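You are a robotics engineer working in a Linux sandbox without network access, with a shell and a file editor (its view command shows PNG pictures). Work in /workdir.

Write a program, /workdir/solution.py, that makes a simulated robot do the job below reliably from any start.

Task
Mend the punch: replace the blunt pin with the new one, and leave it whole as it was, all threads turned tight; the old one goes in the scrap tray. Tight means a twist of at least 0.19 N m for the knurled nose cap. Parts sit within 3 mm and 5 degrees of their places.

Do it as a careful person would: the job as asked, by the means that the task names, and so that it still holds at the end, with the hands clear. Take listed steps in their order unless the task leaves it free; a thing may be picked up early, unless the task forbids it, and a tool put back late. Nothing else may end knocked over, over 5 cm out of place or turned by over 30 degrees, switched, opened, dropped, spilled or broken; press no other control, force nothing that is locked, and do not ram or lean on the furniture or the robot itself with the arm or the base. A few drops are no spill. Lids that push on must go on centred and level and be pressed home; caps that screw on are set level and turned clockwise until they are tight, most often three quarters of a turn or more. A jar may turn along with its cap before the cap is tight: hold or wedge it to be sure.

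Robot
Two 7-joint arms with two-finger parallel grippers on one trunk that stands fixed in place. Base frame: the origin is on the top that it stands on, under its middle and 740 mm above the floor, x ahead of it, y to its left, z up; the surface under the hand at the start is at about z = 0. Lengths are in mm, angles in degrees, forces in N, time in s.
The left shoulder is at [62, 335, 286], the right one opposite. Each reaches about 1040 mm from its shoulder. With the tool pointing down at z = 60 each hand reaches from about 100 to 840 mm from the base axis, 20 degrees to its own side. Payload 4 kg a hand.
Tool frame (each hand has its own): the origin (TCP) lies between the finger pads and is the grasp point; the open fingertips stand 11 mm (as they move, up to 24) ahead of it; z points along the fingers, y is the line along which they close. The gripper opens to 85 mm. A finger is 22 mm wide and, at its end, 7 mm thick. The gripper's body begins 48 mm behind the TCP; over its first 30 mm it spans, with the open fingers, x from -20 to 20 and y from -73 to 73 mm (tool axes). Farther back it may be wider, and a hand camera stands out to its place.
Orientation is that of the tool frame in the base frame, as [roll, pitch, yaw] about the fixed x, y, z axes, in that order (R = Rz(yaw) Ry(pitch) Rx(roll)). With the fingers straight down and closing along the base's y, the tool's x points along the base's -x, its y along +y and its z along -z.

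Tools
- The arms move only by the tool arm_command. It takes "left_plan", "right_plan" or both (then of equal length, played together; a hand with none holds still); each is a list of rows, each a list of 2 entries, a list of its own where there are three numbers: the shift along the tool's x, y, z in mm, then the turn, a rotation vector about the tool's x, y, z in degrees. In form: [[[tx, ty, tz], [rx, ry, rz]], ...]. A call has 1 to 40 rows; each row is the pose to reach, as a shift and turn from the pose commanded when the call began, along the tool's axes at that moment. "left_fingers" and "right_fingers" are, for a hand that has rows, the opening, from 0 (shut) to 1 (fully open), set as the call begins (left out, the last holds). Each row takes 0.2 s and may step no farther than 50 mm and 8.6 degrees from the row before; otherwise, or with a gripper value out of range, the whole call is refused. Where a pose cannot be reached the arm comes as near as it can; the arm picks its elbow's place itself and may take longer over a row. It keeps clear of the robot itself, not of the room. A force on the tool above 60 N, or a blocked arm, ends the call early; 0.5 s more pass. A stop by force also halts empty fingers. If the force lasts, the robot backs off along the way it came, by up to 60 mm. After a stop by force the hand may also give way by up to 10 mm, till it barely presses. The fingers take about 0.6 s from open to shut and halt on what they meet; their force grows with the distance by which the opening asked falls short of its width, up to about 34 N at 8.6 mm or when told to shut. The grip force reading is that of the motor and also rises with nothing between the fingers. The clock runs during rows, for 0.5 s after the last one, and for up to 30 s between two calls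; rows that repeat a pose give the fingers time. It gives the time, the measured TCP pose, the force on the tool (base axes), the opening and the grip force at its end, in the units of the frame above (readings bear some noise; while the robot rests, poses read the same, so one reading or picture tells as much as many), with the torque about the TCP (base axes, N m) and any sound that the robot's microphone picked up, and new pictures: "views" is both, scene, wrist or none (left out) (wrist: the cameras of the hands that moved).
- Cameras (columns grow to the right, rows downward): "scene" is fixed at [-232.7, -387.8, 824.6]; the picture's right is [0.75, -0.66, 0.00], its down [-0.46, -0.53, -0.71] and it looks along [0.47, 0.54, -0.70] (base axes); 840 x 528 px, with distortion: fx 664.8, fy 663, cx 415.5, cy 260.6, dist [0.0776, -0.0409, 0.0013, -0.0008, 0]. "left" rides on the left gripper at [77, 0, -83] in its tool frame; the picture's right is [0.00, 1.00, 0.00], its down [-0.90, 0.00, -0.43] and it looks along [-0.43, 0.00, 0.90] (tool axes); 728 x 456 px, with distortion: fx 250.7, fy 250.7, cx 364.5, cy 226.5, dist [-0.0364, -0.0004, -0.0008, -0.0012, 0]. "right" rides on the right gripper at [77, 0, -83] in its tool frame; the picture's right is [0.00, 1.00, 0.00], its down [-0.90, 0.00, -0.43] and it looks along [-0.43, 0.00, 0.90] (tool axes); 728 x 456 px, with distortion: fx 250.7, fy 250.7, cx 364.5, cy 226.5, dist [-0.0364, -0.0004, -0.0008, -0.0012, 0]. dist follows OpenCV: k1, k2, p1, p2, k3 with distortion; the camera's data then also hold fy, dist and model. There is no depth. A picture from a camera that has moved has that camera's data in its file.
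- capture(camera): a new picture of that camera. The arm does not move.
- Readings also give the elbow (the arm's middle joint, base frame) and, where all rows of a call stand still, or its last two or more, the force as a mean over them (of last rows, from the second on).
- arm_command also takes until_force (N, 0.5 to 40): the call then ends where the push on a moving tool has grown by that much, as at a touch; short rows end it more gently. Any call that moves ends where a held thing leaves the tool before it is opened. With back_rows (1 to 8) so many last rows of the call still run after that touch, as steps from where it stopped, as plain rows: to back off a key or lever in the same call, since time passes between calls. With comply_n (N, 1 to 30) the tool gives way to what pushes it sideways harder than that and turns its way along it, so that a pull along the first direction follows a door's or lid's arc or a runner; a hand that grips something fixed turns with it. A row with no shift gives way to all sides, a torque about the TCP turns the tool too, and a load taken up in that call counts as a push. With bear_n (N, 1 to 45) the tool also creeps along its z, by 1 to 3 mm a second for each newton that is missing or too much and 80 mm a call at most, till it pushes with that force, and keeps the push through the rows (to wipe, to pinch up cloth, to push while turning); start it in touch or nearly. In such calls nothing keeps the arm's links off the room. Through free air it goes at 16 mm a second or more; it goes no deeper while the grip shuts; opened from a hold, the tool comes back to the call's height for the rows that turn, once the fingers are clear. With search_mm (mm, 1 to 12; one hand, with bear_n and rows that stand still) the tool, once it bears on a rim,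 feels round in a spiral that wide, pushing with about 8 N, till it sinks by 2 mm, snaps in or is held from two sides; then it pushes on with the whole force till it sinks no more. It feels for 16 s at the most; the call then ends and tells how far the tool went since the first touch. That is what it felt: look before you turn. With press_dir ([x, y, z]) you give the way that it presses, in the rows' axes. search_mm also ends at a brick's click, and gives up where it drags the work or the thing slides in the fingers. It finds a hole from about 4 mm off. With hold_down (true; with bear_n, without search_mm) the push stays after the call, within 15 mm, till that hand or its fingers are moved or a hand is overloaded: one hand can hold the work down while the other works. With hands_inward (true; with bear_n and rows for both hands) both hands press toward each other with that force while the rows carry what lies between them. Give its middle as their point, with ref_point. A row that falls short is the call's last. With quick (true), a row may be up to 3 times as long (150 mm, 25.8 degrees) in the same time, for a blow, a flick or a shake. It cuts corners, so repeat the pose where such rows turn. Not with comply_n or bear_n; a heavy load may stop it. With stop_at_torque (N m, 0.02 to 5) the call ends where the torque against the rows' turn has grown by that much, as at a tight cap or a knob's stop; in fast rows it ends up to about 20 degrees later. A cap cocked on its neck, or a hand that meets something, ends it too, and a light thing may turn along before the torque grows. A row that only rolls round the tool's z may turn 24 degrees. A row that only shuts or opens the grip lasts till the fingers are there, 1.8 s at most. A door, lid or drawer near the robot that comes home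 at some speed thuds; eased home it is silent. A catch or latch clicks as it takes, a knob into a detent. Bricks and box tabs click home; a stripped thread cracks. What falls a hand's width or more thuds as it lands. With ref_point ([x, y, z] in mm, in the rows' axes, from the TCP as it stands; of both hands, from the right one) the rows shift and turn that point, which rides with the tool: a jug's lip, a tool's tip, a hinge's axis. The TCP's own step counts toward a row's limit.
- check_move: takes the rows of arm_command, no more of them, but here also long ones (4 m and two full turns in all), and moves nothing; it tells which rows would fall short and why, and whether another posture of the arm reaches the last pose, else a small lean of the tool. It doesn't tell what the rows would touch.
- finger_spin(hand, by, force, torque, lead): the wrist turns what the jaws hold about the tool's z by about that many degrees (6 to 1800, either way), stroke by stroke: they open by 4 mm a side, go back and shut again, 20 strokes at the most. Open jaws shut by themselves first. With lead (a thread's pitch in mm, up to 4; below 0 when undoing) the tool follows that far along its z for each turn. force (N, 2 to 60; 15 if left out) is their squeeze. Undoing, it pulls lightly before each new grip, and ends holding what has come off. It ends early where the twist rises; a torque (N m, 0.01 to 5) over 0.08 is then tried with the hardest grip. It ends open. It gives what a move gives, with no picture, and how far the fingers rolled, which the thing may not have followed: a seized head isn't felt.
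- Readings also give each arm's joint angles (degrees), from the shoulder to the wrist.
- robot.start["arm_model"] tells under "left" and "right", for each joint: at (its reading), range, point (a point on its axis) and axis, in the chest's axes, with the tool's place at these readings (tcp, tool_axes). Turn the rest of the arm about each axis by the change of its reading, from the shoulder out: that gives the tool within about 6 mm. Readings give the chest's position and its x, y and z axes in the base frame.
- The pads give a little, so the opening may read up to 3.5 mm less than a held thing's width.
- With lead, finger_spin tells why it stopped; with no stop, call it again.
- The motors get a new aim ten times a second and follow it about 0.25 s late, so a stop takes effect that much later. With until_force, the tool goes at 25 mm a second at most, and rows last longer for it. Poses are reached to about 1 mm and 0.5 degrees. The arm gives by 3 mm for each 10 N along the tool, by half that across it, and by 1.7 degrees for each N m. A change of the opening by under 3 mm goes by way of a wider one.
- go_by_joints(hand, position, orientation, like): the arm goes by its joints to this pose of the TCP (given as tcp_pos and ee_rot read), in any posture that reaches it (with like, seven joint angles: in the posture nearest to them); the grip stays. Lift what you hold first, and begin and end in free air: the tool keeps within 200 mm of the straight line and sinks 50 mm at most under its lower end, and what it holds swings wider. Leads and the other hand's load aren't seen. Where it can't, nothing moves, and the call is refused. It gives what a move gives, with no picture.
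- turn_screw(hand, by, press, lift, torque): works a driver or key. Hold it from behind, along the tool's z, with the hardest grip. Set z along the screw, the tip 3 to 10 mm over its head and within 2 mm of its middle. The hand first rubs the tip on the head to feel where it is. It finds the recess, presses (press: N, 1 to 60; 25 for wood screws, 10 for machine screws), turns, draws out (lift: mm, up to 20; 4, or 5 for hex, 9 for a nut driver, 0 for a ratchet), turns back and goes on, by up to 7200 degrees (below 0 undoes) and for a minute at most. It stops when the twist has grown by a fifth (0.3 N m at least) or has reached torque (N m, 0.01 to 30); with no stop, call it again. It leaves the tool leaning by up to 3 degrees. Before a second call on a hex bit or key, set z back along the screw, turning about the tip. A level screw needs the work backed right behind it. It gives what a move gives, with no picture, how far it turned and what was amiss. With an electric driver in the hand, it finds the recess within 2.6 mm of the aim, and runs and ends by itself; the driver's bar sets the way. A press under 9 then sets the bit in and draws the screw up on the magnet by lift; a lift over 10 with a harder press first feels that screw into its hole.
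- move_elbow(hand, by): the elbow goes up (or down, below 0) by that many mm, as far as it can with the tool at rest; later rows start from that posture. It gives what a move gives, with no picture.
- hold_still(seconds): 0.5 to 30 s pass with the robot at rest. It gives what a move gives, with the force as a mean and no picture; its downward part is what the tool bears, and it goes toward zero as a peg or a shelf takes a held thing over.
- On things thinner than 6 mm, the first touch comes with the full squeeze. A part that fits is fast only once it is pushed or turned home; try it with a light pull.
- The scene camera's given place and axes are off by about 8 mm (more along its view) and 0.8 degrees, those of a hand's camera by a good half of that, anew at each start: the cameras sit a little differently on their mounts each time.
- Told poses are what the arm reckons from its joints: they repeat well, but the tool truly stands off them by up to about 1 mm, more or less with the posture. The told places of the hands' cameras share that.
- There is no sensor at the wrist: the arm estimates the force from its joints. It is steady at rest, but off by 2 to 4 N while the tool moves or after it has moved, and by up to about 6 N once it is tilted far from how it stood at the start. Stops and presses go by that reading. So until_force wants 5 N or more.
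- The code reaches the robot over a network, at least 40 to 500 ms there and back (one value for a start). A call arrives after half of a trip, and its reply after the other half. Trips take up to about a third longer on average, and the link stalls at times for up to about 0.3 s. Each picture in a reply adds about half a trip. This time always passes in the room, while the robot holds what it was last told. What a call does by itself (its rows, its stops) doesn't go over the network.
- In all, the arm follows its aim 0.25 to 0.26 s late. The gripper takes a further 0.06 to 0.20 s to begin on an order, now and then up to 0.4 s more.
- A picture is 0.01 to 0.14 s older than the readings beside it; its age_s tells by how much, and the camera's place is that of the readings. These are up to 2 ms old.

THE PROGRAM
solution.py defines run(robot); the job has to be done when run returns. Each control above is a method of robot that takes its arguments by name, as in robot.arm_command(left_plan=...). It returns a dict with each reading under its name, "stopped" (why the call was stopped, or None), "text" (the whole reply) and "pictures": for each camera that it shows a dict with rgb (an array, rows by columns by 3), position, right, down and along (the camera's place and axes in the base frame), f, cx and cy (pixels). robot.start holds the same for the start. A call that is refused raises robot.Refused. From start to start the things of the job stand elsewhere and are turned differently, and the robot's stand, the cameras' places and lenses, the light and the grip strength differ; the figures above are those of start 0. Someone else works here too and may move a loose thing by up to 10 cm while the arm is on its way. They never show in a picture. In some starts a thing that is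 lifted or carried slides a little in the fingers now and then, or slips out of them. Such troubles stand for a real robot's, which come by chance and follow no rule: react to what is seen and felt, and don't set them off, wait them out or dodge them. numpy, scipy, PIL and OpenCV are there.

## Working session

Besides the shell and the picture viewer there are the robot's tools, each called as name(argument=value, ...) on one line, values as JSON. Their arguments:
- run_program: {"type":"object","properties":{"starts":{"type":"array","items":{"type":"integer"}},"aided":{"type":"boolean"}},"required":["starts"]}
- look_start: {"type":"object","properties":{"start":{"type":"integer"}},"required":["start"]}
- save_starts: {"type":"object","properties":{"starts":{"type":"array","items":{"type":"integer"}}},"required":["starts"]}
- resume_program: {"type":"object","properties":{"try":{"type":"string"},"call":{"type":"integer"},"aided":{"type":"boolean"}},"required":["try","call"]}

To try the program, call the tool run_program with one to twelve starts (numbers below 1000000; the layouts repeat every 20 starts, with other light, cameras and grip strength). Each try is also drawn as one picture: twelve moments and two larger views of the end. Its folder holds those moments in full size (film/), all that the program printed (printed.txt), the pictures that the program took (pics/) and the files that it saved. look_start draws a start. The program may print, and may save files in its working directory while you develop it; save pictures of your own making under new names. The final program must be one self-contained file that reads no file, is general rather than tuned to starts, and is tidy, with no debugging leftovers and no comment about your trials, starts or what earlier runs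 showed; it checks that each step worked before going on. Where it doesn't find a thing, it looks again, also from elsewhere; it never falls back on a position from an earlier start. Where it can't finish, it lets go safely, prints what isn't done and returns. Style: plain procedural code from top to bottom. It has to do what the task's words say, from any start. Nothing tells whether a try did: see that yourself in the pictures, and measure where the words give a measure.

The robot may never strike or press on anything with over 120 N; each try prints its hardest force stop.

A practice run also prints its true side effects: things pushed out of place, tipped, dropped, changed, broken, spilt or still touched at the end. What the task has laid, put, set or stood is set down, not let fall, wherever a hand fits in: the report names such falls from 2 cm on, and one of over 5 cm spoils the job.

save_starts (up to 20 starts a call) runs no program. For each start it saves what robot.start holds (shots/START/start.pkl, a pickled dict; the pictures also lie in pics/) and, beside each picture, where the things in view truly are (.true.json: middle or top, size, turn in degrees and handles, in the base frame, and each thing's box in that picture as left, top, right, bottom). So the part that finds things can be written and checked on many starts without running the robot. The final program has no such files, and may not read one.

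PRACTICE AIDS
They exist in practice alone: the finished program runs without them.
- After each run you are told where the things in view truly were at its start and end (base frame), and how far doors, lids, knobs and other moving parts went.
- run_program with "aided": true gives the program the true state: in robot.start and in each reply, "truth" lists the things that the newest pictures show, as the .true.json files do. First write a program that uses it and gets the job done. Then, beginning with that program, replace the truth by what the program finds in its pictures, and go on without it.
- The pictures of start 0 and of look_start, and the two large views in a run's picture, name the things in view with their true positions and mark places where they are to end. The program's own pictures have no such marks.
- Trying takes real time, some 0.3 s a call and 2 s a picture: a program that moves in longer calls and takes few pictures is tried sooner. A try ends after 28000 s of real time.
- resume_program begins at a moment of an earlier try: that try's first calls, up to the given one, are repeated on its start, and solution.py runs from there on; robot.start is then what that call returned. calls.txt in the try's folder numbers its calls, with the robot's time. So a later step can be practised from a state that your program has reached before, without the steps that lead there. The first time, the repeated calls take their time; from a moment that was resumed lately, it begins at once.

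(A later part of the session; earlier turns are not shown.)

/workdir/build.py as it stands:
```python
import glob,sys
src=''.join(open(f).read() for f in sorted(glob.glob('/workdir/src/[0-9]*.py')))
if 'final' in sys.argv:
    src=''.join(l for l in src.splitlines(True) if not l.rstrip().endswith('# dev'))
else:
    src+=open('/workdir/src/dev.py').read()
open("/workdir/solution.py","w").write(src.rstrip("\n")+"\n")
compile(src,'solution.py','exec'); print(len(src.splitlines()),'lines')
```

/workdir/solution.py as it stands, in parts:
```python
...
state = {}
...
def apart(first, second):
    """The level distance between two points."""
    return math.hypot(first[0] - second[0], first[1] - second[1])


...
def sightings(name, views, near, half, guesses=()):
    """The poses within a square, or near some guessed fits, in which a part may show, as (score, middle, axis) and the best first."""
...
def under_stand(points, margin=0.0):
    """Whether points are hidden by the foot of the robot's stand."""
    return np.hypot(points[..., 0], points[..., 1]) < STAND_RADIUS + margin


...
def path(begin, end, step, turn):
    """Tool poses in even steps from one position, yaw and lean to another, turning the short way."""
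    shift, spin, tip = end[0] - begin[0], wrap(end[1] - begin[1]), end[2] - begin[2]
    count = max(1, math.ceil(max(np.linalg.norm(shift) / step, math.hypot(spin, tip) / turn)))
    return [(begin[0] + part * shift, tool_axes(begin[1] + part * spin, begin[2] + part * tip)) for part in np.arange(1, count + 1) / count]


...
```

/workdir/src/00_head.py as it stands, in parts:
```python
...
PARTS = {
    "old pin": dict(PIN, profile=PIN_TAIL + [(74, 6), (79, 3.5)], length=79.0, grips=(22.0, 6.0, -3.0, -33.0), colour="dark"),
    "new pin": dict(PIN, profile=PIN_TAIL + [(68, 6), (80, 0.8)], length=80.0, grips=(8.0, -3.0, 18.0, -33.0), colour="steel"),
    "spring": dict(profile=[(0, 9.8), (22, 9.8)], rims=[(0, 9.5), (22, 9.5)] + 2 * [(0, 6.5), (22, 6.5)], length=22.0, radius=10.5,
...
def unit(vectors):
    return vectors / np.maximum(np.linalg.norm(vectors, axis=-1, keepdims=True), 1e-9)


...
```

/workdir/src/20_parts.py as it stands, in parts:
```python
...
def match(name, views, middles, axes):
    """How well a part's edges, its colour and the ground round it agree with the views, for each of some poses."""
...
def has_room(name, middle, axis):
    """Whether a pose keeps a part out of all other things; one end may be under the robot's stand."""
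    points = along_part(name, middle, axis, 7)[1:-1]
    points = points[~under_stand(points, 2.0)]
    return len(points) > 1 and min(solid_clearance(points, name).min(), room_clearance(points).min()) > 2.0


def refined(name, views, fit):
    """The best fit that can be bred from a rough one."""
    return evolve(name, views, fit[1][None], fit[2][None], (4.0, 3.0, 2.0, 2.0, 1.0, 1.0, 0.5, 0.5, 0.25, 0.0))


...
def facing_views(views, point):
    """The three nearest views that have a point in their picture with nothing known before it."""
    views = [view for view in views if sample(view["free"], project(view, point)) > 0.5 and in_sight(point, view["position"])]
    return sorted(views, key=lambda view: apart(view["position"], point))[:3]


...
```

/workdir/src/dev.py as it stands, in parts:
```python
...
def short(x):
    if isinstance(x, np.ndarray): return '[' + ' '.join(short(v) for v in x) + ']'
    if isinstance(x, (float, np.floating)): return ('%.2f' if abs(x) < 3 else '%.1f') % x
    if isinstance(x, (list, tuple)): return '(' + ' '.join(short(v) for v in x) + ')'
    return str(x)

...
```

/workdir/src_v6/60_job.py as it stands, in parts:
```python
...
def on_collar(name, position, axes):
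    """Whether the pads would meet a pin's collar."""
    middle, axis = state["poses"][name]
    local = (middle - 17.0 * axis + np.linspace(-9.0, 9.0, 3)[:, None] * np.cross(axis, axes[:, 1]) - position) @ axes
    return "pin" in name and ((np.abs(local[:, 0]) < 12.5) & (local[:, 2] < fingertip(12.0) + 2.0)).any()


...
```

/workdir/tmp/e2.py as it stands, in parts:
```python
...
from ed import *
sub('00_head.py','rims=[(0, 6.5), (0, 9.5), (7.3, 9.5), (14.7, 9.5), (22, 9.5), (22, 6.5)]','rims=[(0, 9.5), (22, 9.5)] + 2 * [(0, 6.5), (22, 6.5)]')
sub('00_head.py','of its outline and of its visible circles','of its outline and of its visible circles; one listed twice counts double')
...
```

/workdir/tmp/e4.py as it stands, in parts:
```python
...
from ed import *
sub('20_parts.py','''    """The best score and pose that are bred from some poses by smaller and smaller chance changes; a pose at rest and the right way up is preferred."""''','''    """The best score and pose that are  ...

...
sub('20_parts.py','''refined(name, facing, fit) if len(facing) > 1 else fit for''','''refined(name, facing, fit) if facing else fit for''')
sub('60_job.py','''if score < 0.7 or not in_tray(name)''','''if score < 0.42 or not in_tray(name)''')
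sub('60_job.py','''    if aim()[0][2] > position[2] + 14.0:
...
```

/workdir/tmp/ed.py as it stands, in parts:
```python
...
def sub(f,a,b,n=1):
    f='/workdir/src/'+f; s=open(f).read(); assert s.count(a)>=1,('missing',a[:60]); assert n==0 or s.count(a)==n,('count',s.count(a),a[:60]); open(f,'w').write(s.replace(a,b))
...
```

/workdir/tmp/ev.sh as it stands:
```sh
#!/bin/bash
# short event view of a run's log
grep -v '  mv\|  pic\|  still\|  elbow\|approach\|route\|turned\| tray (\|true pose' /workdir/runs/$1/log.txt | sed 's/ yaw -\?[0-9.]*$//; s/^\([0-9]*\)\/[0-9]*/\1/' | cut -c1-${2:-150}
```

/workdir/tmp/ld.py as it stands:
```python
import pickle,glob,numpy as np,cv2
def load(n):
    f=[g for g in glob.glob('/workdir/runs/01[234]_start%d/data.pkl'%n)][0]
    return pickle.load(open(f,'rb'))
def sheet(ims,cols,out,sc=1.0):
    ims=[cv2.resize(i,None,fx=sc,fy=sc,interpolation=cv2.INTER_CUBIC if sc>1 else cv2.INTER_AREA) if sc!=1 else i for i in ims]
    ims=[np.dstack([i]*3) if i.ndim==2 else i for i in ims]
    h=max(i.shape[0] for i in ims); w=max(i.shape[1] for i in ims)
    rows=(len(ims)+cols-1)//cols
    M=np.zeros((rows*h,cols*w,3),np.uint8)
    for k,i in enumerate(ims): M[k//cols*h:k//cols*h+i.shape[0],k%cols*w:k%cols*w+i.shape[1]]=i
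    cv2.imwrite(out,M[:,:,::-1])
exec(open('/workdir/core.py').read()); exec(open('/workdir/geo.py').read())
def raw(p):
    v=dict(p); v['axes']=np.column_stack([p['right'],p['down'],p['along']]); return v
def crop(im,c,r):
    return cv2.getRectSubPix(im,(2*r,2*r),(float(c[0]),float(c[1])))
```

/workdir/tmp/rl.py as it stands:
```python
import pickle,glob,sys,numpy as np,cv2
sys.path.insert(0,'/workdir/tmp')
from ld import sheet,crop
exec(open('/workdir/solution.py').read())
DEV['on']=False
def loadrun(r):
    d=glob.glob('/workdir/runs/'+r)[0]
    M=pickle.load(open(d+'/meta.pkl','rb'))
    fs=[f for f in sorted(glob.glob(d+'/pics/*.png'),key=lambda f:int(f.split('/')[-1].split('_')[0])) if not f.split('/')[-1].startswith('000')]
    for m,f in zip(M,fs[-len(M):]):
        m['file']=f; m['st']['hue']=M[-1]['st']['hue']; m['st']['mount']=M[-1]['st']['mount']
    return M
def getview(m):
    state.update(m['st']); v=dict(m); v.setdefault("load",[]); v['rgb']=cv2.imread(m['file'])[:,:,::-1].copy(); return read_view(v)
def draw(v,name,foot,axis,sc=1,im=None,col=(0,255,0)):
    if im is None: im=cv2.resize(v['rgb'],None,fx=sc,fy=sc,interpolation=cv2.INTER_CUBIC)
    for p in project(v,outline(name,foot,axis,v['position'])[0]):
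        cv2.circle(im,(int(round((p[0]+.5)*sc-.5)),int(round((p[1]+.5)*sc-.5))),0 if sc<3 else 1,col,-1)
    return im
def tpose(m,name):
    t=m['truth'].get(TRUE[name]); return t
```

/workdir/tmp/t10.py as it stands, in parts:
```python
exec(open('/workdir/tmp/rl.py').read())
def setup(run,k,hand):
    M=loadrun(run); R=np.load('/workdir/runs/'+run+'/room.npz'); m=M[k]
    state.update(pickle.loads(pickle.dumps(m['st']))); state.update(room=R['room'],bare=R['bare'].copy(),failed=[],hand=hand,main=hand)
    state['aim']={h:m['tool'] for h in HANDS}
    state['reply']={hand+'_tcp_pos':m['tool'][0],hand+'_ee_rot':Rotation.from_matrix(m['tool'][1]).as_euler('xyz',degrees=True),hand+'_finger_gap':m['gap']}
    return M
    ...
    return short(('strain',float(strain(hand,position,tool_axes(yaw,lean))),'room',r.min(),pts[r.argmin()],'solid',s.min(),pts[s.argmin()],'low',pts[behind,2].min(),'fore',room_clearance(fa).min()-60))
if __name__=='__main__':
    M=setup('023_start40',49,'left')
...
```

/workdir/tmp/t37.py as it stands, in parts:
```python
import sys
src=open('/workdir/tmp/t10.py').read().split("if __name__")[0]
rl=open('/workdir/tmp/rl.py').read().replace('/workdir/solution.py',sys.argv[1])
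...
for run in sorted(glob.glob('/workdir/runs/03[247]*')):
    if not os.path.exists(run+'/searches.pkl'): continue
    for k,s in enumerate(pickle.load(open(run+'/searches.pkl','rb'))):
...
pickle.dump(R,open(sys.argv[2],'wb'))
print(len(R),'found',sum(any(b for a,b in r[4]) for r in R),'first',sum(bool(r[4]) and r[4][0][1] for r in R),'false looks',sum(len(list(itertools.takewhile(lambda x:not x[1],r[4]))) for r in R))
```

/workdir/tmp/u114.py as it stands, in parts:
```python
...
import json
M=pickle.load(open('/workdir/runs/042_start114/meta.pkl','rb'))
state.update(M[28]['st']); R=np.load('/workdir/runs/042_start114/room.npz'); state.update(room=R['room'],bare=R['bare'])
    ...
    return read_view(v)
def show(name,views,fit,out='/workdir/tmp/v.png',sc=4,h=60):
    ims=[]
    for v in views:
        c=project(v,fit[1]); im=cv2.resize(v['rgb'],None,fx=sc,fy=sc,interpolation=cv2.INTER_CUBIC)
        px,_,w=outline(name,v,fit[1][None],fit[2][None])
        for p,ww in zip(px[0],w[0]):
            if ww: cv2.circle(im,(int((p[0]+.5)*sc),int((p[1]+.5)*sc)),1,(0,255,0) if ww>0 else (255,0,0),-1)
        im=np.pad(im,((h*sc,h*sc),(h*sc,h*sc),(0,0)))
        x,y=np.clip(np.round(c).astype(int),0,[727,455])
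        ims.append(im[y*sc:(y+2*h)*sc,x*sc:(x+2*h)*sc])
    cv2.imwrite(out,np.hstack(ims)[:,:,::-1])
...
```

```bash
cd /workdir && cat > tmp/t39.py <<'E'
import sys
src=open('/workdir/tmp/t10.py').read().split("if __name__")[0]
rl=open('/workdir/tmp/rl.py').read().replace('/workdir/solution.py',sys.argv[1])
exec(rl); exec(src.split('\n',1)[1])
import os
from multiprocessing import Pool
cv2.setNumThreads(1)
jobs=[]
for run in sorted(glob.glob('/workdir/runs/'+sys.argv[3])):
    if not os.path.exists(run+'/searches.pkl'): continue
    for k,s in enumerate(pickle.load(open(run+'/searches.pkl','rb'))):
        if s['truth'] and 0<len(s['idx'])<4 and s['truth']['centre'][2]<60 and s['spot'][0]<380 and abs(s['spot'][1])<340: jobs.append((run.split('/')[-1],s))
def f(j):
    run,s=j; M=loadrun(run); V=[getview(M[i]) for i in s['idx']]; setup(run,s['idx'][-1],'left')
    state.update(poses=s['poses'],punch=s['punch'],tray=s['tray'])
    F=[x for x in sightings(s['name'],V,s['spot'],300.)[:2] if x[0]>=.5]
    t=np.array(s['truth']['centre'])
    return run,s['name'],s['idx'][0],round(apart(t,s['spot'])),[(round(float(x[0]),2),apart(x[1],t)<20,round(apart(x[1],(0,0))),round(apart(x[1],s['spot']))) for x in F],round(apart(t,(0,0)))
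print(len(jobs),flush=True)
with Pool(2) as p: R=p.map(f,jobs,1)
pickle.dump(R,open(sys.argv[2],'wb'))
print(len(R),'found',sum(any(x[1] for x in r[4]) for r in R),'first',sum(bool(r[4]) and r[4][0][1] for r in R),'false looks',sum(len(list(itertools.takewhile(lambda x:not x[1],r[4]))) for r in R))
for r in R:
    if any(not x[1] and x[2]<90 for x in r[4]): print(r)
E
cp solution.py tmp/sol_new.py; time python tmp/t39.py /workdir/tmp/sol_new.py tmp/new.pkl '03[2478]*'
```

```text
123
123 found 104 first 104 false looks 18
('032_start283', 'new pin', 16, 1, [(0.8, True, 264, 1), (0.69, False, 46, 231)], 265)
('032_start284', 'new pin', 23, 64, [(0.88, True, 176, 65), (0.51, False, 49, 200)], 178)
('034_start297', 'old pin', 23, 34, [(0.57, False, 53, 380), (0.56, False, 50, 382)], 392)
('034_start304', 'new pin', 16, 153, [(0.78, True, 177, 154), (0.64, False, 48, 190)], 178)
('034_start304', 'new pin', 22, 63, [(0.74, True, 177, 64), (0.64, False, 47, 212)], 178)
('034_start304', 'new pin', 114, 444, [(0.56, False, 50, 177)], 273)
('034_start339', 'new pin', 48, 298, [(0.64, False, 50, 220)], 232)
('037_start401', 'cap', 82, 5, [(1.26, True, 281, 5), (0.58, False, 70, 218)], 281)
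('037_start404', 'new pin', 22, 63, [(1.01, True, 177, 64), (0.71, False, 48, 242)], 178)
('038_start413', 'old pin', 34, 17, [(0.9, True, 294, 16), (0.62, False, 54, 269)], 294)
('038_start419', 'new pin', 40, 8, [(0.84, True, 228, 8), (0.68, False, 48, 197)], 227)
real	1m32.206s
user	2m57.347s
sys	0m1.311s
```

```bash
cd /workdir && python - <<'E'
import sys; sys.path.insert(0,'tmp')
from ed import *
sub('20_parts.py','return len(points) > 1 and min(','return not under_stand(middle, 8.0) and min(')
E
python build.py; cp solution.py tmp/sol_new.py; python tmp/u114.py | tail -2; python tmp/t39.py /workdir/tmp/sol_new.py tmp/new.pkl '03[2478]*'; python tmp/t39.py /workdir/tmp/sol_new.py tmp/new48.pkl '048*'; python - <<'E'
import pickle
for r in pickle.load(open('/workdir/tmp/new48.pkl','rb')):
    if r[0][-3:] in ('454','494'): print(r)
E
```

```text
1717 lines
sight ['(0.59 [56.2 29.7 8.7] [-0.99 -0.03 -0.10])', '(0.48 [286.7 -161.9 44.9] [0.07 -0.01 1.00])', '(0.47 [242.1 -132.8 8.7] [-0.98 -0.15 -0.10])']
(0.59 [56.2 30.6 8.7] [-1.00 0.00 -0.10]) ['[0.67]', '[0.67]', '[0.44]'] True [np.True_, np.True_, np.True_]
123
123 found 104 first 104 false looks 15
('037_start401', 'cap', 82, 5, [(1.26, True, 281, 5), (0.58, False, 70, 218)], 281)
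('038_start419', 'new pin', 40, 8, [(0.84, True, 228, 8), (0.61, False, 59, 259)], 227)
55
55 found 40 first 38 false looks 18
('048_start452', 'new pin', 38, 312, [(0.56, False, 66, 332), (0.56, False, 66, 332)], 64)
('048_start452', 'new pin', 123, 389, [(0.84, False, 338, 383), (0.51, False, 85, 352)], 68)
('048_start454', 'old pin', 24, 16, [(0.89, True, 322, 16), (0.89, True, 322, 16)], 321)
('048_start454', 'new pin', 29, 35, [], 87)
('048_start454', 'new pin', 32, 120, [(0.77, True, 88, 119), (0.77, True, 88, 119)], 87)
('048_start454', 'new pin', 38, 284, [(0.84, True, 90, 276), (0.84, True, 89, 276)], 87)
('048_start454', 'new pin', 41, 232, [(0.84, True, 90, 226), (0.84, True, 90, 226)], 87)
('048_start454', 'new pin', 53, 338, [(0.66, True, 86, 338), (0.65, False, 338, 384)], 87)
('048_start454', 'new pin', 59, 309, [(0.67, True, 100, 298), (0.56, False, 107, 290)], 87)
('048_start454', 'new pin', 62, 197, [(0.76, True, 88, 197), (0.76, True, 88, 197)], 87)
('048_start454', 'new pin', 65, 142, [(0.84, True, 87, 141), (0.55, True, 87, 141)], 87)
('048_start494', 'new pin', 26, 41, [(0.64, True, 72, 40)], 71)
('048_start494', 'new pin', 35, 142, [(0.67, True, 70, 142), (0.61, False, 345, 242)], 71)
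('048_start494', 'new pin', 40, 268, [(0.72, True, 70, 269), (0.58, False, 509, 239)], 71)
('048_start494', 'new pin', 45, 272, [(0.69, True, 68, 269)], 71)
('048_start494', 'new pin', 54, 344, [], 71)
('048_start494', 'new pin', 57, 346, [(0.6, False, 236, 174), (0.6, True, 74, 343)], 71)
('048_start494', 'new pin', 63, 162, [(0.68, True, 71, 161), (0.59, False, 370, 238)], 71)
('048_start494', 'new pin', 68, 166, [], 71)
```

```bash
cd /workdir && awk '/===== fit the new pin/{p=1} p' runs/048_start474/log.txt | grep -v 'route\|still' | awk -F/ '$1>=330 && $1<=450' | sed 's/ j \[[^]]*\]//' | cut -c1-260 | head -50
```

```text
332/19   mv r [130.2 24.8 135.5] [161 15] e [0.55 0.01 0.03] F [0.90 -1.00 -1.50] Tz -0.03 g 85.2  
333/19   mv r [130.2 24.8 117.6] [161 15] e [-1.05 -0.29 -0.48] F [1.50 0.00 1.10] Tz -0.06 g 85.2  
335/19   elbow 70.0 (201.8 -202.1 659.9) (43.9 27.5 -29.5 118.9 -3.3 36.5 93.2)
337/19   mv r [129.6 24.6 117.3] [161 15] e [0.07 0.35 0.26] F [0.20 0.00 -0.30] Tz -0.02 g 27.6 {'right_fingers': 0.32941176470588235} 
337/19   pic 29
337/20 confirm new pin 0.92 [72.1 44.3 8.7] [-0.95 0.31 -0.10] shift [-0.30 -0.60 0.00] TRUE [73.0, 45.0, 9.0] tilt 95 yaw 94.0
338/20   mv r [130.1 25.2 117.3] [162 15] e [0.68 0.57 0.34] F [0.10 -0.80 0.30] Tz -0.08 g 27.6  
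344/20   mv r [107.3 32.7 27.5] [162 15] e [-0.36 -0.14 0.11] F [1.20 -1.30 -0.60] Tz -0.14 g 27.6 {'until_force': 7.0} 
345/20   mv r [107.3 32.7 27.5] [162 15] e [0.34 0.56 0.51] F [0.30 -0.30 0.80] Tz -0.21 g 20.4 {'right_fingers': 0.0} 
347/20   mv r [107.3 32.7 27.5] [162 15] e [0.04 0.06 -0.09] F [-0.50 -0.80 -1.30] Tz -0.17 g 27.6 {'right_fingers': 0.3247058823529412} 
348/20   mv r [130.2 25.2 117.6] [162 15] e [0.10 -0.21 0.62] F [0.50 -1.10 -0.10] Tz -0.17 g 27.6  
350/20   mv r [130.2 25.2 117.6] [162 15] e [0.00 -0.31 0.12] F [0.00 -1.20 0.10] Tz -0.23 g 85.2 {'right_fingers': 1.0} 
350/20 approach right [52.5 48.3 215.0] 168.5 0.00
352/20   mv r [130.2 25.2 295.5] [162 15] e [-0.20 -0.91 -0.07] F [0.80 0.60 -0.60] Tz -0.01 g 85.2  
354/20   mv r [52.5 48.3 295.5] [168 0] e [-0.98 -0.99 -0.07] F [-1.20 0.50 -0.20] Tz -0.04 g 85.2  
355/20   mv r [52.5 48.3 215.0] [168 0] e [0.42 -0.09 -0.10] F [0.20 -1.70 0.80] Tz -0.09 g 85.2  
355/20   pic 30
355/20 approach right [72.6 64.3 178.0] 88.5 0.00
357/20   mv r [52.7 48.2 293.0] [168 0] e [0.71 -0.65 0.40] F [1.40 0.20 -1.10] Tz -0.13 g 85.2  
360/20   mv r [72.6 64.3 293.0] [88 0] e [-0.21 0.11 -0.10] F [-1.30 -1.20 -0.40] Tz 0.01 g 85.2  
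361/20   mv r [72.6 64.3 178.0] [88 0] e [-0.71 -0.09 0.10] F [2.40 -1.50 1.40] Tz -0.03 g 85.2  
361/20   pic 31
361/20 approach right [91.7 40.3 178.0] -11.5 0.00
365/20   mv r [91.7 40.3 178.0] [-12 0] e [0.33 -0.00 0.20] F [0.70 -1.10 0.70] Tz -0.04 g 85.2  
365/20   pic 32
365/20 SEARCH new pin [72.1 44.3 0.00] (30 31 32) ((72.0 45.0 9.0) 95 97.0)
365/23 sighting new pin (0.81 [72.3 44.7 8.7] [-0.94 0.31 -0.10]) TRUE [72.0, 45.0, 9.0] tilt 95 yaw 97.0
365/23 approach right [107.5 33.1 27.5] 161.7 15.0
372/23   mv r [111.1 32.9 156.8] [75 8] e [-0.11 1.22 -0.09] F [0.00 0.00 -0.60] Tz -0.04 g 85.2  
375/23   mv r [130.4 25.5 135.5] [162 15] e [0.61 0.04 0.43] F [-0.80 -2.50 -1.90] Tz -0.21 g 85.2  
376/23   mv r [130.4 25.5 117.6] [162 15] e [0.21 0.04 -1.18] F [-0.20 -0.40 -1.30] Tz -0.06 g 85.2  
378/23   mv r [130.5 25.5 117.0] [162 15] e [0.21 0.12 -0.19] F [0.10 -0.70 -1.20] Tz -0.22 g 28.4 {'right_fingers': 0.32941176470588235} 
378/23   pic 33
378/23 confirm new pin 0.95 [72.0 44.1 8.7] [-0.95 0.30 -0.10] shift [-0.30 -0.60 0.00] TRUE [72.0, 45.0, 9.0] tilt 95 yaw 97.0
379/23   mv r [130.3 25.9 117.1] [163 15] e [-0.49 0.68 0.92] F [0.50 -1.50 -2.10] Tz -0.08 g 28.4  
385/23   mv r [107.4 33.1 27.5] [163 15] e [-0.17 0.23 -0.29] F [-0.10 -0.30 -0.50] Tz -0.03 g 28.4 {'until_force': 7.0} 
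386/23   mv r [107.4 33.1 27.5] [163 15] e [0.33 0.73 0.11] F [-0.50 0.20 -0.10] Tz -0.12 g 20.4 {'right_fingers': 0.0} 
388/23   mv r [107.4 33.1 27.5] [163 15] e [0.33 0.63 0.11] F [-0.20 -0.10 -0.30] Tz -0.10 g 28.4 {'right_fingers': 0.3341176470588235} 
390/23   mv r [130.4 25.9 117.6] [163 15] e [0.18 -0.08 0.52] F [0.30 -0.90 -0.60] Tz -0.28 g 28.4  
392/23   mv r [130.4 25.9 117.6] [163 15] e [0.18 -0.08 0.12] F [0.50 -0.80 -0.50] Tz -0.26 g 84.8 {'right_fingers': 1.0} 
392/24 approach right [52.4 48.1 215.0] 168.5 0.00
394/24   mv r [130.4 25.9 295.5] [163 15] e [0.18 -0.58 0.43] F [-1.50 -1.20 -0.90] Tz -0.16 g 84.8  
395/24   mv r [52.4 48.1 295.5] [169 0] e [-0.22 -0.59 -0.07] F [0.60 -0.10 -0.70] Tz -0.08 g 84.8  
396/24   mv r [52.4 48.1 215.0] [169 0] e [-0.12 0.01 -0.80] F [-0.80 -0.10 -0.40] Tz -0.08 g 84.8  
396/24   pic 34
396/24 approach right [72.5 64.1 178.0] 88.5 0.00
398/24   mv r [52.4 48.1 293.0] [168 0] e [-0.06 -0.20 0.40] F [-0.30 0.20 1.10] Tz -0.12 g 84.8  
401/24   mv r [72.5 64.1 293.0] [89 0] e [-0.15 -0.10 -0.10] F [0.30 -0.50 0.50] Tz -0.10 g 84.8  
402/24   mv r [72.5 64.1 178.0] [89 0] e [-0.05 0.00 -0.40] F [0.60 -1.10 -0.10] Tz 0.01 g 84.8  
402/24   pic 35
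```

```bash
cd /workdir && python - <<'E'
import sys; sys.path.insert(0,'tmp')
from ed import *
sub('00_head.py','(22.0, 6.0, -3.0, -33.0)','(22.0, 6.0, -3.0, -37.0)')
sub('00_head.py','(8.0, -3.0, 18.0, -33.0)','(8.0, -3.0, 18.0, -37.0)')
sub('60_job.py','''    local = (middle - 17.0 * axis + np.linspace(-9.0, 9.0, 3)[:, None] * np.cross(axis, axes[:, 1]) - position) @ axes
''','''    collar = [middle + along * axis + across * np.cross(axis, axes[:, 1]) for along in (-21.0, -17.0) for across in (-9.0, 0.0, 9.0)]
    local = (np.array(collar) - position) @ axes
''')
E
python build.py; python tmp/chk.py
```

```text
1718 lines
undefined set()
unused [] []
```

run_program(starts=[534,554,574,594,492], aided=true)

```text
start 534: the program ran to its end; ended at 810 s after 517 calls; force stops 0; side effects: none; picture: runs/049_start534/film.png
truly, at the start (base frame, mm): new pin middle [115.0, 26.0, 40.0], turned -36.0 degrees; knurled nose cap middle [203.0, 30.0, 94.0], turned -90.0 degrees; blunt pin middle [203.0, 30.0, 97.0], turned -90.0 degrees; scrap tray top [228.0, -210.0, 4.0], turned -90.0 degrees; marking punch leaflet middle [576.0, 49.0, 133.0], turned -79.0 degrees; scrap tray middle [228.0, -210.0, 14.0], turned -90.0 degrees
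truly, at the end (base frame, mm): new pin middle [73.0, -15.0, 9.0], turned -47.0 degrees; green die spring middle [354.0, 155.0, 11.0], turned -90.0 degrees; bronze guide bush middle [203.0, 180.0, 8.0], turned -90.0 degrees; knurled nose cap middle [327.0, 33.0, 29.0], turned -101.0 degrees; blunt pin middle [226.0, -205.0, 13.0], turned -4.0 degrees; scrap tray top [228.0, -210.0, 4.0], turned -90.0 degrees; scrap tray middle [228.0, -210.0, 14.0], turned -90.0 degrees; marking punch leaflet middle [576.0, 49.0, 133.0], turned -79.0 degrees
Stopped: the new pin isn't in sight. Not done: fit the new pin.

start 554: the program ran to its end; ended at 875 s after 593 calls; force stops 0; side effects: none; picture: runs/049_start554/film.png
truly, at the start (base frame, mm): new pin middle [115.0, 26.0, 40.0], turned -36.0 degrees; knurled nose cap middle [203.0, 30.0, 94.0], turned -90.0 degrees; blunt pin middle [203.0, 30.0, 97.0], turned -90.0 degrees; scrap tray top [228.0, -210.0, 4.0], turned -90.0 degrees; marking punch leaflet middle [576.0, 49.0, 133.0], turned -79.0 degrees; scrap tray middle [228.0, -210.0, 14.0], turned -90.0 degrees
truly, at the end (base frame, mm): new pin middle [203.0, 30.0, 97.0], turned -93.0 degrees; green die spring middle [352.0, 155.0, 11.0], turned -90.0 degrees; bronze guide bush middle [203.0, 180.0, 8.0], turned -90.0 degrees; knurled nose cap middle [328.0, 29.0, 29.0], turned 50.0 degrees; blunt pin middle [240.0, -206.0, 13.0], turned -163.0 degrees; scrap tray top [228.0, -210.0, 4.0], turned -90.0 degrees; scrap tray middle [228.0, -210.0, 14.0], turned -90.0 degrees; marking punch leaflet middle [576.0, 49.0, 133.0], turned -79.0 degrees
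The punch is mended and the old pin is in the scrap tray.

start 574: the program ran to its end; ended at 388 s after 220 calls; force stops 0; side effects: none; picture: runs/049_start574/film.png
truly, at the start (base frame, mm): new pin middle [115.0, 26.0, 40.0], turned -36.0 degrees; knurled nose cap middle [203.0, 30.0, 94.0], turned -90.0 degrees; blunt pin middle [203.0, 30.0, 97.0], turned -90.0 degrees; scrap tray top [228.0, -210.0, 4.0], turned -90.0 degrees; marking punch leaflet middle [576.0, 49.0, 133.0], turned -79.0 degrees; scrap tray middle [228.0, -210.0, 14.0], turned -90.0 degrees
truly, at the end (base frame, mm): new pin middle [203.0, 30.0, 97.0], turned -56.0 degrees; green die spring middle [351.0, 155.0, 11.0], turned -90.0 degrees; bronze guide bush middle [202.0, 180.0, 8.0], turned -90.0 degrees; knurled nose cap middle [326.0, 31.0, 29.0], turned -102.0 degrees; blunt pin middle [223.0, -206.0, 13.0], turned -3.0 degrees; scrap tray top [228.0, -210.0, 4.0], turned -90.0 degrees; scrap tray middle [228.0, -210.0, 14.0], turned -90.0 degrees; marking punch leaflet middle [576.0, 49.0, 133.0], turned -79.0 degrees
The punch is mended and the old pin is in the scrap tray.

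start 594: the program ran to its end; ended at 917 s after 595 calls; force stops 0; side effects: none; picture: runs/049_start594/film.png
truly, at the start (base frame, mm): new pin middle [115.0, 26.0, 40.0], turned -36.0 degrees; knurled nose cap middle [203.0, 30.0, 94.0], turned -90.0 degrees; blunt pin middle [203.0, 30.0, 97.0], turned -90.0 degrees; scrap tray top [228.0, -210.0, 4.0], turned -90.0 degrees; marking punch leaflet middle [576.0, 49.0, 133.0], turned -79.0 degrees; scrap tray middle [228.0, -210.0, 14.0], turned -90.0 degrees
truly, at the end (base frame, mm): new pin middle [203.0, 30.0, 97.0], turned -110.0 degrees; green die spring middle [354.0, 155.0, 11.0], turned -90.0 degrees; bronze guide bush middle [204.0, 180.0, 8.0], turned -90.0 degrees; knurled nose cap middle [328.0, 31.0, 29.0], turned -100.0 degrees; blunt pin middle [226.0, -203.0, 13.0], turned -4.0 degrees; scrap tray top [228.0, -210.0, 4.0], turned -90.0 degrees; scrap tray middle [228.0, -210.0, 14.0], turned -90.0 degrees; marking punch leaflet middle [576.0, 49.0, 133.0], turned -79.0 degrees
The punch is mended and the old pin is in the scrap tray.

start 492: the program ran to its end; ended at 954 s after 682 calls; force stops 0; side effects: none; picture: runs/049_start492/film.png
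truly, at the start (base frame, mm): new pin middle [82.0, -20.0, 40.0], turned 161.0 degrees; knurled nose cap middle [203.0, 30.0, 94.0], turned -90.0 degrees; blunt pin middle [203.0, 30.0, 97.0], turned -90.0 degrees; scrap tray top [228.0, -210.0, 4.0], turned -90.0 degrees; marking punch leaflet middle [534.0, -21.0, 133.0], turned -92.0 degrees; scrap tray middle [228.0, -210.0, 14.0], turned -90.0 degrees
truly, at the end (base frame, mm): new pin middle [203.0, 30.0, 97.0], turned 79.0 degrees; green die spring middle [352.0, 154.0, 11.0], turned -90.0 degrees; bronze guide bush middle [203.0, 179.0, 8.0], turned -106.0 degrees; knurled nose cap middle [327.0, 30.0, 29.0], turned -100.0 degrees; scrap tray middle [228.0, -210.0, 14.0], turned -90.0 degrees; marking punch leaflet middle [534.0, -21.0, 133.0], turned -92.0 degrees
The punch is mended and the old pin is in the scrap tray.
```

```bash
cd /workdir; for r in 534 554 594 492; do echo "## $r"; bash tmp/ev.sh 049_start$r 130 | awk '/===== topple/{p=1} p' | grep -v 'posture\|askew\|on punch\|SEARCH' | awk '/sighting/{ s=$5; gsub(/\(/,"",s); if (s<0.55) next} {print}' | sed 's/new pin //; s/ tilt 95//' | head -32; done
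```

```text
## 534
297 ===== topple
312 INJECTED topple [-0.80 -0.60 0.00] TRUE [73.0, -15.0, 9.0]
312 ===== fit the new pin
317 confirm 0.31 [108.0 22.5 40.0] [0.00 0.00 1.00] shift [-6.9 -5.1 0.00] TRUE [73.0, -15.0, 9.0]
352 sighting (0.68 [78.5 -11.4 8.7] [-0.66 -0.75 -0.10]) TRUE [73.0, -15.0, 9.0]
385 sighting (0.70 [77.2 -11.7 8.7] [-0.69 -0.71 -0.10]) TRUE [73.0, -15.0, 9.0]
403 sighting (0.77 [74.8 -15.8 8.7] [-0.66 -0.74 -0.10]) TRUE [73.0, -15.0, 9.0]
403 sighting (0.76 [76.4 -18.2 8.7] [-0.76 -0.64 -0.10]) TRUE [73.0, -15.0, 9.0]
440 sighting (0.56 [286.7 -195.9 8.7] [-0.14 0.98 -0.10]) TRUE [73.0, -15.0, 9.0]
459   closer (0.40 [284.1 -226.7 8.7] [0.01 1.00 -0.10]) TRUE [73.0, -15.0, 9.0]
508 sighting (0.67 [86.4 -11.1 10.1] [-0.86 -0.33 -0.39]) TRUE [73.0, -15.0, 9.0]
540 sighting (0.60 [61.5 -11.0 8.7] [0.87 0.48 -0.10]) TRUE [73.0, -15.0, 9.0]
540 sighting (0.60 [91.3 22.8 40.6] [-0.13 0.14 0.98]) TRUE [73.0, -15.0, 9.0]
559   closer (0.43 [85.9 3.3 8.7] [-0.67 -0.73 -0.10]) TRUE [73.0, -15.0, 9.0]
585 sighting (0.79 [72.5 -13.3 8.7] [-0.71 -0.70 -0.10]) TRUE [73.0, -15.0, 9.0]
585 sighting (0.78 [74.1 -14.4 8.7] [-0.66 -0.75 -0.10]) TRUE [73.0, -15.0, 9.0]
620 calibrate left 6 ([-0.68 -4.3 -12.0 -0.05 -0.03 -0.12] [203.5 29.4 0.00] 89.9) TRUE [327.0, 33.0, 29.0] tilt 0
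712 sighting (0.62 [303.5 290.4 8.7] [0.11 -0.99 -0.10]) TRUE [73.0, -15.0, 9.0]
732   closer (0.36 [301.2 292.5 8.7] [0.15 -0.98 -0.10]) TRUE [73.0, -15.0, 9.0]
732 sighting (0.61 [303.6 254.1 8.7] [0.13 0.99 -0.10]) TRUE [73.0, -15.0, 9.0]
750   closer (0.38 [299.9 229.4 22.3] [0.05 0.99 -0.11]) TRUE [73.0, -15.0, 9.0]
805   closer (0.40 [284.1 -225.3 8.7] [-0.00 1.00 -0.10]) TRUE [73.0, -15.0, 9.0]
805 STUCK the isn't in sight
## 554
284 ===== topple
297 INJECTED topple [-0.98 0.21 0.00] TRUE [59.0, 39.0, 9.0]
297 ===== fit the new pin
301 confirm 0.53 [100.9 33.6 40.0] [0.00 0.00 1.00] shift [-13.5 8.7 0.00] TRUE [59.0, 39.0, 9.0]
326 sighting (0.69 [58.9 37.0 8.7] [-0.97 0.21 -0.10]) TRUE [59.0, 39.0, 9.0]
343 sighting (0.69 [59.6 36.5 8.7] [-0.98 0.19 -0.10]) TRUE [59.0, 39.0, 9.0]
361   closer (0.48 [282.0 -202.2 8.7] [-0.04 0.99 -0.10]) TRUE [59.0, 39.0, 9.0]
390 sighting (0.79 [60.3 38.0 8.7] [-0.97 0.20 -0.10]) TRUE [59.0, 39.0, 9.0]
439 sighting (0.78 [303.9 268.7 8.7] [-0.04 -0.99 -0.10]) TRUE [59.0, 39.0, 9.0]
466   closer (0.49 [308.2 275.1 8.7] [-0.02 -1.00 -0.10]) TRUE [59.0, 39.0, 9.0]
466 sighting (0.78 [303.8 269.2 8.7] [-0.04 -0.99 -0.10]) TRUE [59.0, 39.0, 9.0]
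480 sighting (0.83 [60.8 39.7 8.7] [-0.95 0.30 -0.10]) TRUE [59.0, 39.0, 9.0]
516   closer (0.47 [282.6 -228.3 8.7] [0.00 1.00 -0.10]) TRUE [59.0, 39.0, 9.0]
562 sighting (0.72 [58.7 38.1 8.7] [-0.97 0.22 -0.10]) TRUE [59.0, 39.0, 9.0]
562 sighting (0.72 [58.7 38.0 8.7] [-0.97 0.22 -0.10]) TRUE [59.0, 39.0, 9.0]
609   closer (0.41 [227.7 -141.8 8.7] [-0.99 -0.07 -0.10]) TRUE [59.0, 39.0, 9.0]
639 calibrate left 6 ([2.37 -1.64 13.1 -0.38 0.34 0.33] [203.5 30.2 0.00] 90.0) TRUE [328.0, 29.0, 29.0] tilt 0
721 sighting (0.65 [304.5 280.0 8.7] [-0.04 0.99 -0.10]) TRUE [59.0, 39.0, 9.0]
721 sighting (0.64 [304.4 262.3 8.7] [-0.05 -0.99 -0.10]) TRUE [59.0, 39.0, 9.0]
749 sighting (0.57 [290.0 -176.5 8.7] [-0.15 -0.98 -0.10]) TRUE [59.0, 39.0, 9.0]
773   closer (0.46 [282.7 -228.5 8.7] [0.01 1.00 -0.10]) TRUE [59.0, 39.0, 9.0]
773 sighting (0.57 [289.8 -176.5 8.7] [-0.14 -0.99 -0.10]) TRUE [59.0, 39.0, 9.0]
790   closer (0.47 [282.5 -226.7 8.7] [0.01 1.00 -0.10]) TRUE [59.0, 39.0, 9.0]
796 confirm 0.74 [60.4 36.4 8.7] [-0.98 0.19 -0.10] shift [1.50 -0.60 0.00] TRUE [59.0, 39.0, 9.0]
828 confirm 0.91 [377.0 -125.5 8.7] [-0.64 0.76 -0.10] shift [0.30 -5.1 0.00] TRUE [373.0, -121.0, 9.0]
842 confirm 1.34 [371.3 -121.9 8.7] [-0.66 0.74 -0.10] shift [-5.7 3.6 0.00] TRUE [373.0, -121.0, 9.0]
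870 fit [0.91 0.14 1.12]
## 594
291 ===== topple
305 INJECTED topple [-0.96 -0.27 0.00] TRUE [81.0, 21.0, 26.0] tilt 58
305 ===== fit the new pin
310 confirm 0.56 [113.3 22.6 40.0] [0.00 0.00 1.00] shift [-1.50 -4.5 0.00] TRUE [81.0, 21.0, 26.0] tilt 58
355   closer (0.47 [283.2 -196.1 8.7] [0.01 1.00 -0.10]) TRUE [83.0, 22.0, 9.0]
382 sighting (0.77 [83.1 23.1 8.7] [-0.99 -0.11 -0.10]) TRUE [83.0, 22.0, 9.0]
412   closer (0.68 [82.8 23.4 8.7] [-0.99 -0.11 -0.10]) TRUE [83.0, 22.0, 9.0]
434 sighting (0.76 [82.4 22.7 8.7] [-0.99 -0.12 -0.10]) TRUE [83.0, 22.0, 9.0]
452 sighting (0.77 [88.3 16.8 8.7] [-0.99 -0.11 -0.10]) TRUE [83.0, 22.0, 9.0]
484 sighting (0.65 [286.1 -209.6 8.7] [-0.13 0.99 -0.10]) TRUE [83.0, 22.0, 9.0]
484 sighting (0.63 [285.5 -221.9 8.7] [-0.16 -0.98 -0.10]) TRUE [83.0, 22.0, 9.0]
503   closer (0.51 [283.0 -224.2 8.7] [0.01 1.00 -0.10]) TRUE [83.0, 22.0, 9.0]
530 sighting (0.86 [284.0 -183.1 8.7] [-0.07 0.99 -0.10]) TRUE [83.0, 22.0, 9.0]
530 sighting (0.84 [84.2 22.6 8.7] [-0.99 -0.13 -0.10]) TRUE [83.0, 22.0, 9.0]
552 sighting (0.61 [99.6 22.9 11.4] [-0.96 0.01 -0.30]) TRUE [83.0, 22.0, 9.0]
552 sighting (0.58 [285.5 -221.7 8.7] [-0.11 -0.99 -0.10]) TRUE [83.0, 22.0, 9.0]
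582 sighting (0.66 [83.1 22.1 8.7] [-0.98 -0.15 -0.10]) TRUE [83.0, 22.0, 9.0]
582 sighting (0.55 [223.6 -16.5 20.7] [-0.99 -0.13 -0.10]) TRUE [83.0, 22.0, 9.0]
598   closer (0.26 [243.3 -12.7 20.7] [0.08 0.99 -0.10]) TRUE [83.0, 22.0, 9.0]
645   closer (0.47 [283.3 -191.7 8.7] [-0.05 0.99 -0.10]) TRUE [83.0, 22.0, 9.0]
661   closer (0.45 [226.9 -138.1 13.1] [-1.00 -0.02 -0.07]) TRUE [83.0, 22.0, 9.0]
695 calibrate left 6 ([0.52 4.4 9.2 -0.40 0.04 -0.24] [203.7 29.4 0.00] 90.2) TRUE [328.0, 31.0, 29.0] tilt 0
784 sighting (0.63 [314.9 268.6 8.7] [-0.17 -0.98 -0.10]) TRUE [83.0, 22.0, 9.0]
804   closer (0.32 [312.6 279.7 8.7] [-0.06 -0.99 -0.10]) TRUE [83.0, 22.0, 9.0]
804 sighting (0.63 [314.8 268.5 8.7] [-0.17 -0.98 -0.10]) TRUE [83.0, 22.0, 9.0]
833 sighting (0.56 [290.5 -177.2 8.7] [-0.18 -0.98 -0.10]) TRUE [83.0, 22.0, 9.0]
843 confirm 0.80 [83.1 22.8 8.7] [-0.99 -0.13 -0.10] shift [0.30 -0.60 0.00] TRUE [83.0, 22.0, 9.0]
876 confirm 0.76 [380.0 -120.4 8.7] [-0.70 0.70 -0.10] shift [2.30 -1.00 0.00] TRUE [375.0, -122.0, 9.0]
883 confirm 1.15 [376.1 -121.6 8.7] [-0.67 0.74 -0.10] shift [-3.9 -1.20 0.00] TRUE [375.0, -122.0, 9.0]
911 fit [-0.14 -0.21 0.26]
## 492
290 ===== topple
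304 INJECTED topple [-0.94 -0.35 0.00] TRUE [37.0, -57.0, 9.0]
304 ===== fit the new pin
308 confirm 0.27 [81.9 -34.5 40.0] [0.00 0.00 1.00] shift [0.60 -13.5 0.00] TRUE [37.0, -57.0, 9.0]
329 sighting (0.70 [223.9 -141.9 8.7] [-0.99 -0.06 -0.10]) TRUE [37.0, -57.0, 9.0]
346   closer (0.60 [227.5 -141.8 8.7] [-0.99 -0.03 -0.10]) TRUE [37.0, -57.0, 9.0]
346 sighting (0.62 [222.5 -140.1 8.7] [-0.99 -0.12 -0.10]) TRUE [37.0, -57.0, 9.0]
372 sighting (0.62 [237.1 -134.8 8.7] [-0.98 -0.16 -0.10]) TRUE [37.0, -57.0, 9.0]
409   closer (0.65 [37.4 -57.3 8.7] [-0.78 -0.62 -0.10]) TRUE [37.0, -57.0, 9.0]
446 sighting (0.77 [42.9 -59.8 9.3] [-0.83 -0.50 -0.24]) TRUE [37.0, -57.0, 9.0]
480 sighting (0.73 [307.1 273.4 8.7] [-0.07 -0.99 -0.10]) TRUE [37.0, -57.0, 9.0]
501   closer (0.54 [308.8 270.8 8.7] [-0.02 -1.00 -0.10]) TRUE [37.0, -57.0, 9.0]
501 sighting (0.67 [285.1 -217.8 8.7] [-0.12 -0.99 -0.10]) TRUE [37.0, -57.0, 9.0]
516   closer (0.53 [283.3 -226.1 8.7] [-0.03 -1.00 -0.10]) TRUE [37.0, -57.0, 9.0]
543 sighting (0.92 [283.2 -193.2 8.7] [-0.05 0.99 -0.10]) TRUE [37.0, -57.0, 9.0]
560   closer (0.56 [283.3 -226.8 8.7] [0.00 1.00 -0.10]) TRUE [37.0, -57.0, 9.0]
560 sighting (0.57 [312.2 271.6 21.5] [0.00 1.00 -0.01]) TRUE [37.0, -57.0, 9.0]
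589 sighting (0.59 [285.0 -214.7 8.7] [-0.09 0.99 -0.10]) TRUE [37.0, -57.0, 9.0]
589 sighting (0.58 [285.2 -196.9 8.7] [-0.10 0.99 -0.10]) TRUE [37.0, -57.0, 9.0]
609   closer (0.52 [283.2 -229.4 8.7] [0.00 1.00 -0.10]) TRUE [37.0, -57.0, 9.0]
661   closer (0.14 [367.5 155.5 8.7] [0.30 -0.95 -0.10]) TRUE [37.0, -57.0, 9.0]
690 sighting (0.71 [37.1 -57.8 8.7] [-0.78 -0.62 -0.10]) TRUE [37.0, -57.0, 9.0]
690 sighting (0.71 [37.4 -57.8 8.7] [-0.77 -0.63 -0.10]) TRUE [37.0, -57.0, 9.0]
719 calibrate left 6 ([-4.5 0.18 9.1 0.31 0.09 -0.57] [202.1 31.0 0.00] 89.9) TRUE [327.0, 30.0, 29.0] tilt 0
743   closer (0.51 [141.5 708.9 8.7] [0.99 0.03 -0.10]) TRUE [37.0, -57.0, 9.0]
797 sighting (0.58 [308.6 267.2 8.7] [-0.09 -0.99 -0.10]) TRUE [37.0, -57.0, 9.0]
797 sighting (0.56 [308.6 268.0 8.7] [-0.07 -0.99 -0.10]) TRUE [37.0, -57.0, 9.0]
831 sighting (0.63 [289.3 -224.0 8.7] [-0.11 -0.99 -0.10]) TRUE [37.0, -57.0, 9.0]
858   closer (0.55 [283.5 -217.1 8.7] [0.04 -0.99 -0.10]) TRUE [37.0, -57.0, 9.0]
880 confirm 0.75 [37.1 -57.6 8.7] [-0.77 -0.64 -0.10] shift [-0.30 -0.30 0.00] TRUE [37.0, -57.0, 9.0]
918 confirm 1.01 [355.0 -248.2 8.7] [-0.69 0.71 -0.10] shift [1.70 -1.70 0.00] TRUE [354.0, -246.0, 9.0]
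924 confirm 1.28 [353.2 -247.0 8.7] [-0.68 0.73 -0.10] shift [-1.80 1.20 0.00] TRUE [354.0, -246.0, 9.0]
```

```bash
cd /workdir && bash tmp/ev.sh 049_start534 130 | awk '/===== fit the new/{p=1} p' | grep -v 'posture\|askew\|on punch' | head -8; cat > tmp/u534.py <<'E'
exec(open('/workdir/tmp/u114.py').read().split("M=pickle")[0]); 
src=open('/workdir/tmp/u114.py').read(); exec(src[src.index('def show'):src.index("if __name__")])
exec(open('/workdir/tmp/t10.py').read().split("if __name__")[0].split('\n',1)[1])
run='049_start534'; S=pickle.load(open('/workdir/runs/%s/searches.pkl'%run,'rb')); M=loadrun(run)
s=[s for s in S if s['name']=='new pin' and s['truth'] and s['truth']['tilt']>50][0]
V=[getview(M[i]) for i in s['idx']]; setup(run,s['idx'][-1],'left'); state.update(poses=s['poses'],punch=s['punch'],tray=s['tray'])
g=(0.7,np.array([78.5,-11.4,8.7]),unit(np.array([-.66,-.75,-.1])))
F=sightings('new pin',V,g[1],60.,[g]); print([short(f) for f in F[:3]])
fit=refined('new pin',V,g); print(short(fit),[short(match('new pin',[v],fit[1],fit[2])) for v in V],[v['idx'] for v in facing_views(V,fit[1])])
show('new pin',V,fit)
E
python tmp/u534.py
```

```text
312 ===== fit the new pin
317 confirm new pin 0.31 [108.0 22.5 40.0] [0.00 0.00 1.00] shift [-6.9 -5.1 0.00] TRUE [73.0, -15.0, 9.0] tilt 95
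333 SEARCH new pin [114.9 27.6 0.00] (26 27 28) ((73.0 -15.0 9.0) 95 -47.0)
333 sighting new pin (0.54 [77.3 -14.9 8.7] [-0.74 -0.67 -0.10]) TRUE [73.0, -15.0, 9.0] tilt 95
333 sighting new pin (0.50 [225.9 -133.3 8.7] [0.99 -0.04 -0.10]) TRUE [73.0, -15.0, 9.0] tilt 95
352 SEARCH new pin [202.9 31.6 0.00] (29 30 31) ((73.0 -15.0 9.0) 95 -47.0)
352 sighting new pin (0.68 [78.5 -11.4 8.7] [-0.66 -0.75 -0.10]) TRUE [73.0, -15.0, 9.0] tilt 95
352 sighting new pin (0.41 [97.2 9.3 40.0] [0.00 0.00 1.00]) TRUE [73.0, -15.0, 9.0] tilt 95
['(0.54 [77.5 -14.5 8.7] [-0.74 -0.67 -0.10])', '(0.54 [77.1 -14.9 8.7] [-0.74 -0.66 -0.10])', '(0.32 [100.4 5.7 40.0] [0.00 0.00 1.00])']Traceback (most recent call last):
  File "/workdir/tmp/u534.py", line 9, in <module>
    fit=refined('new pin',V,g); print(short(fit),[short(match('new pin',[v],fit[1],fit[2])) for v in V],[v['idx'] for v in facing_views(V,fit[1])])
                                                                                                         ~^^^^^^^
KeyError: 'idx'
```

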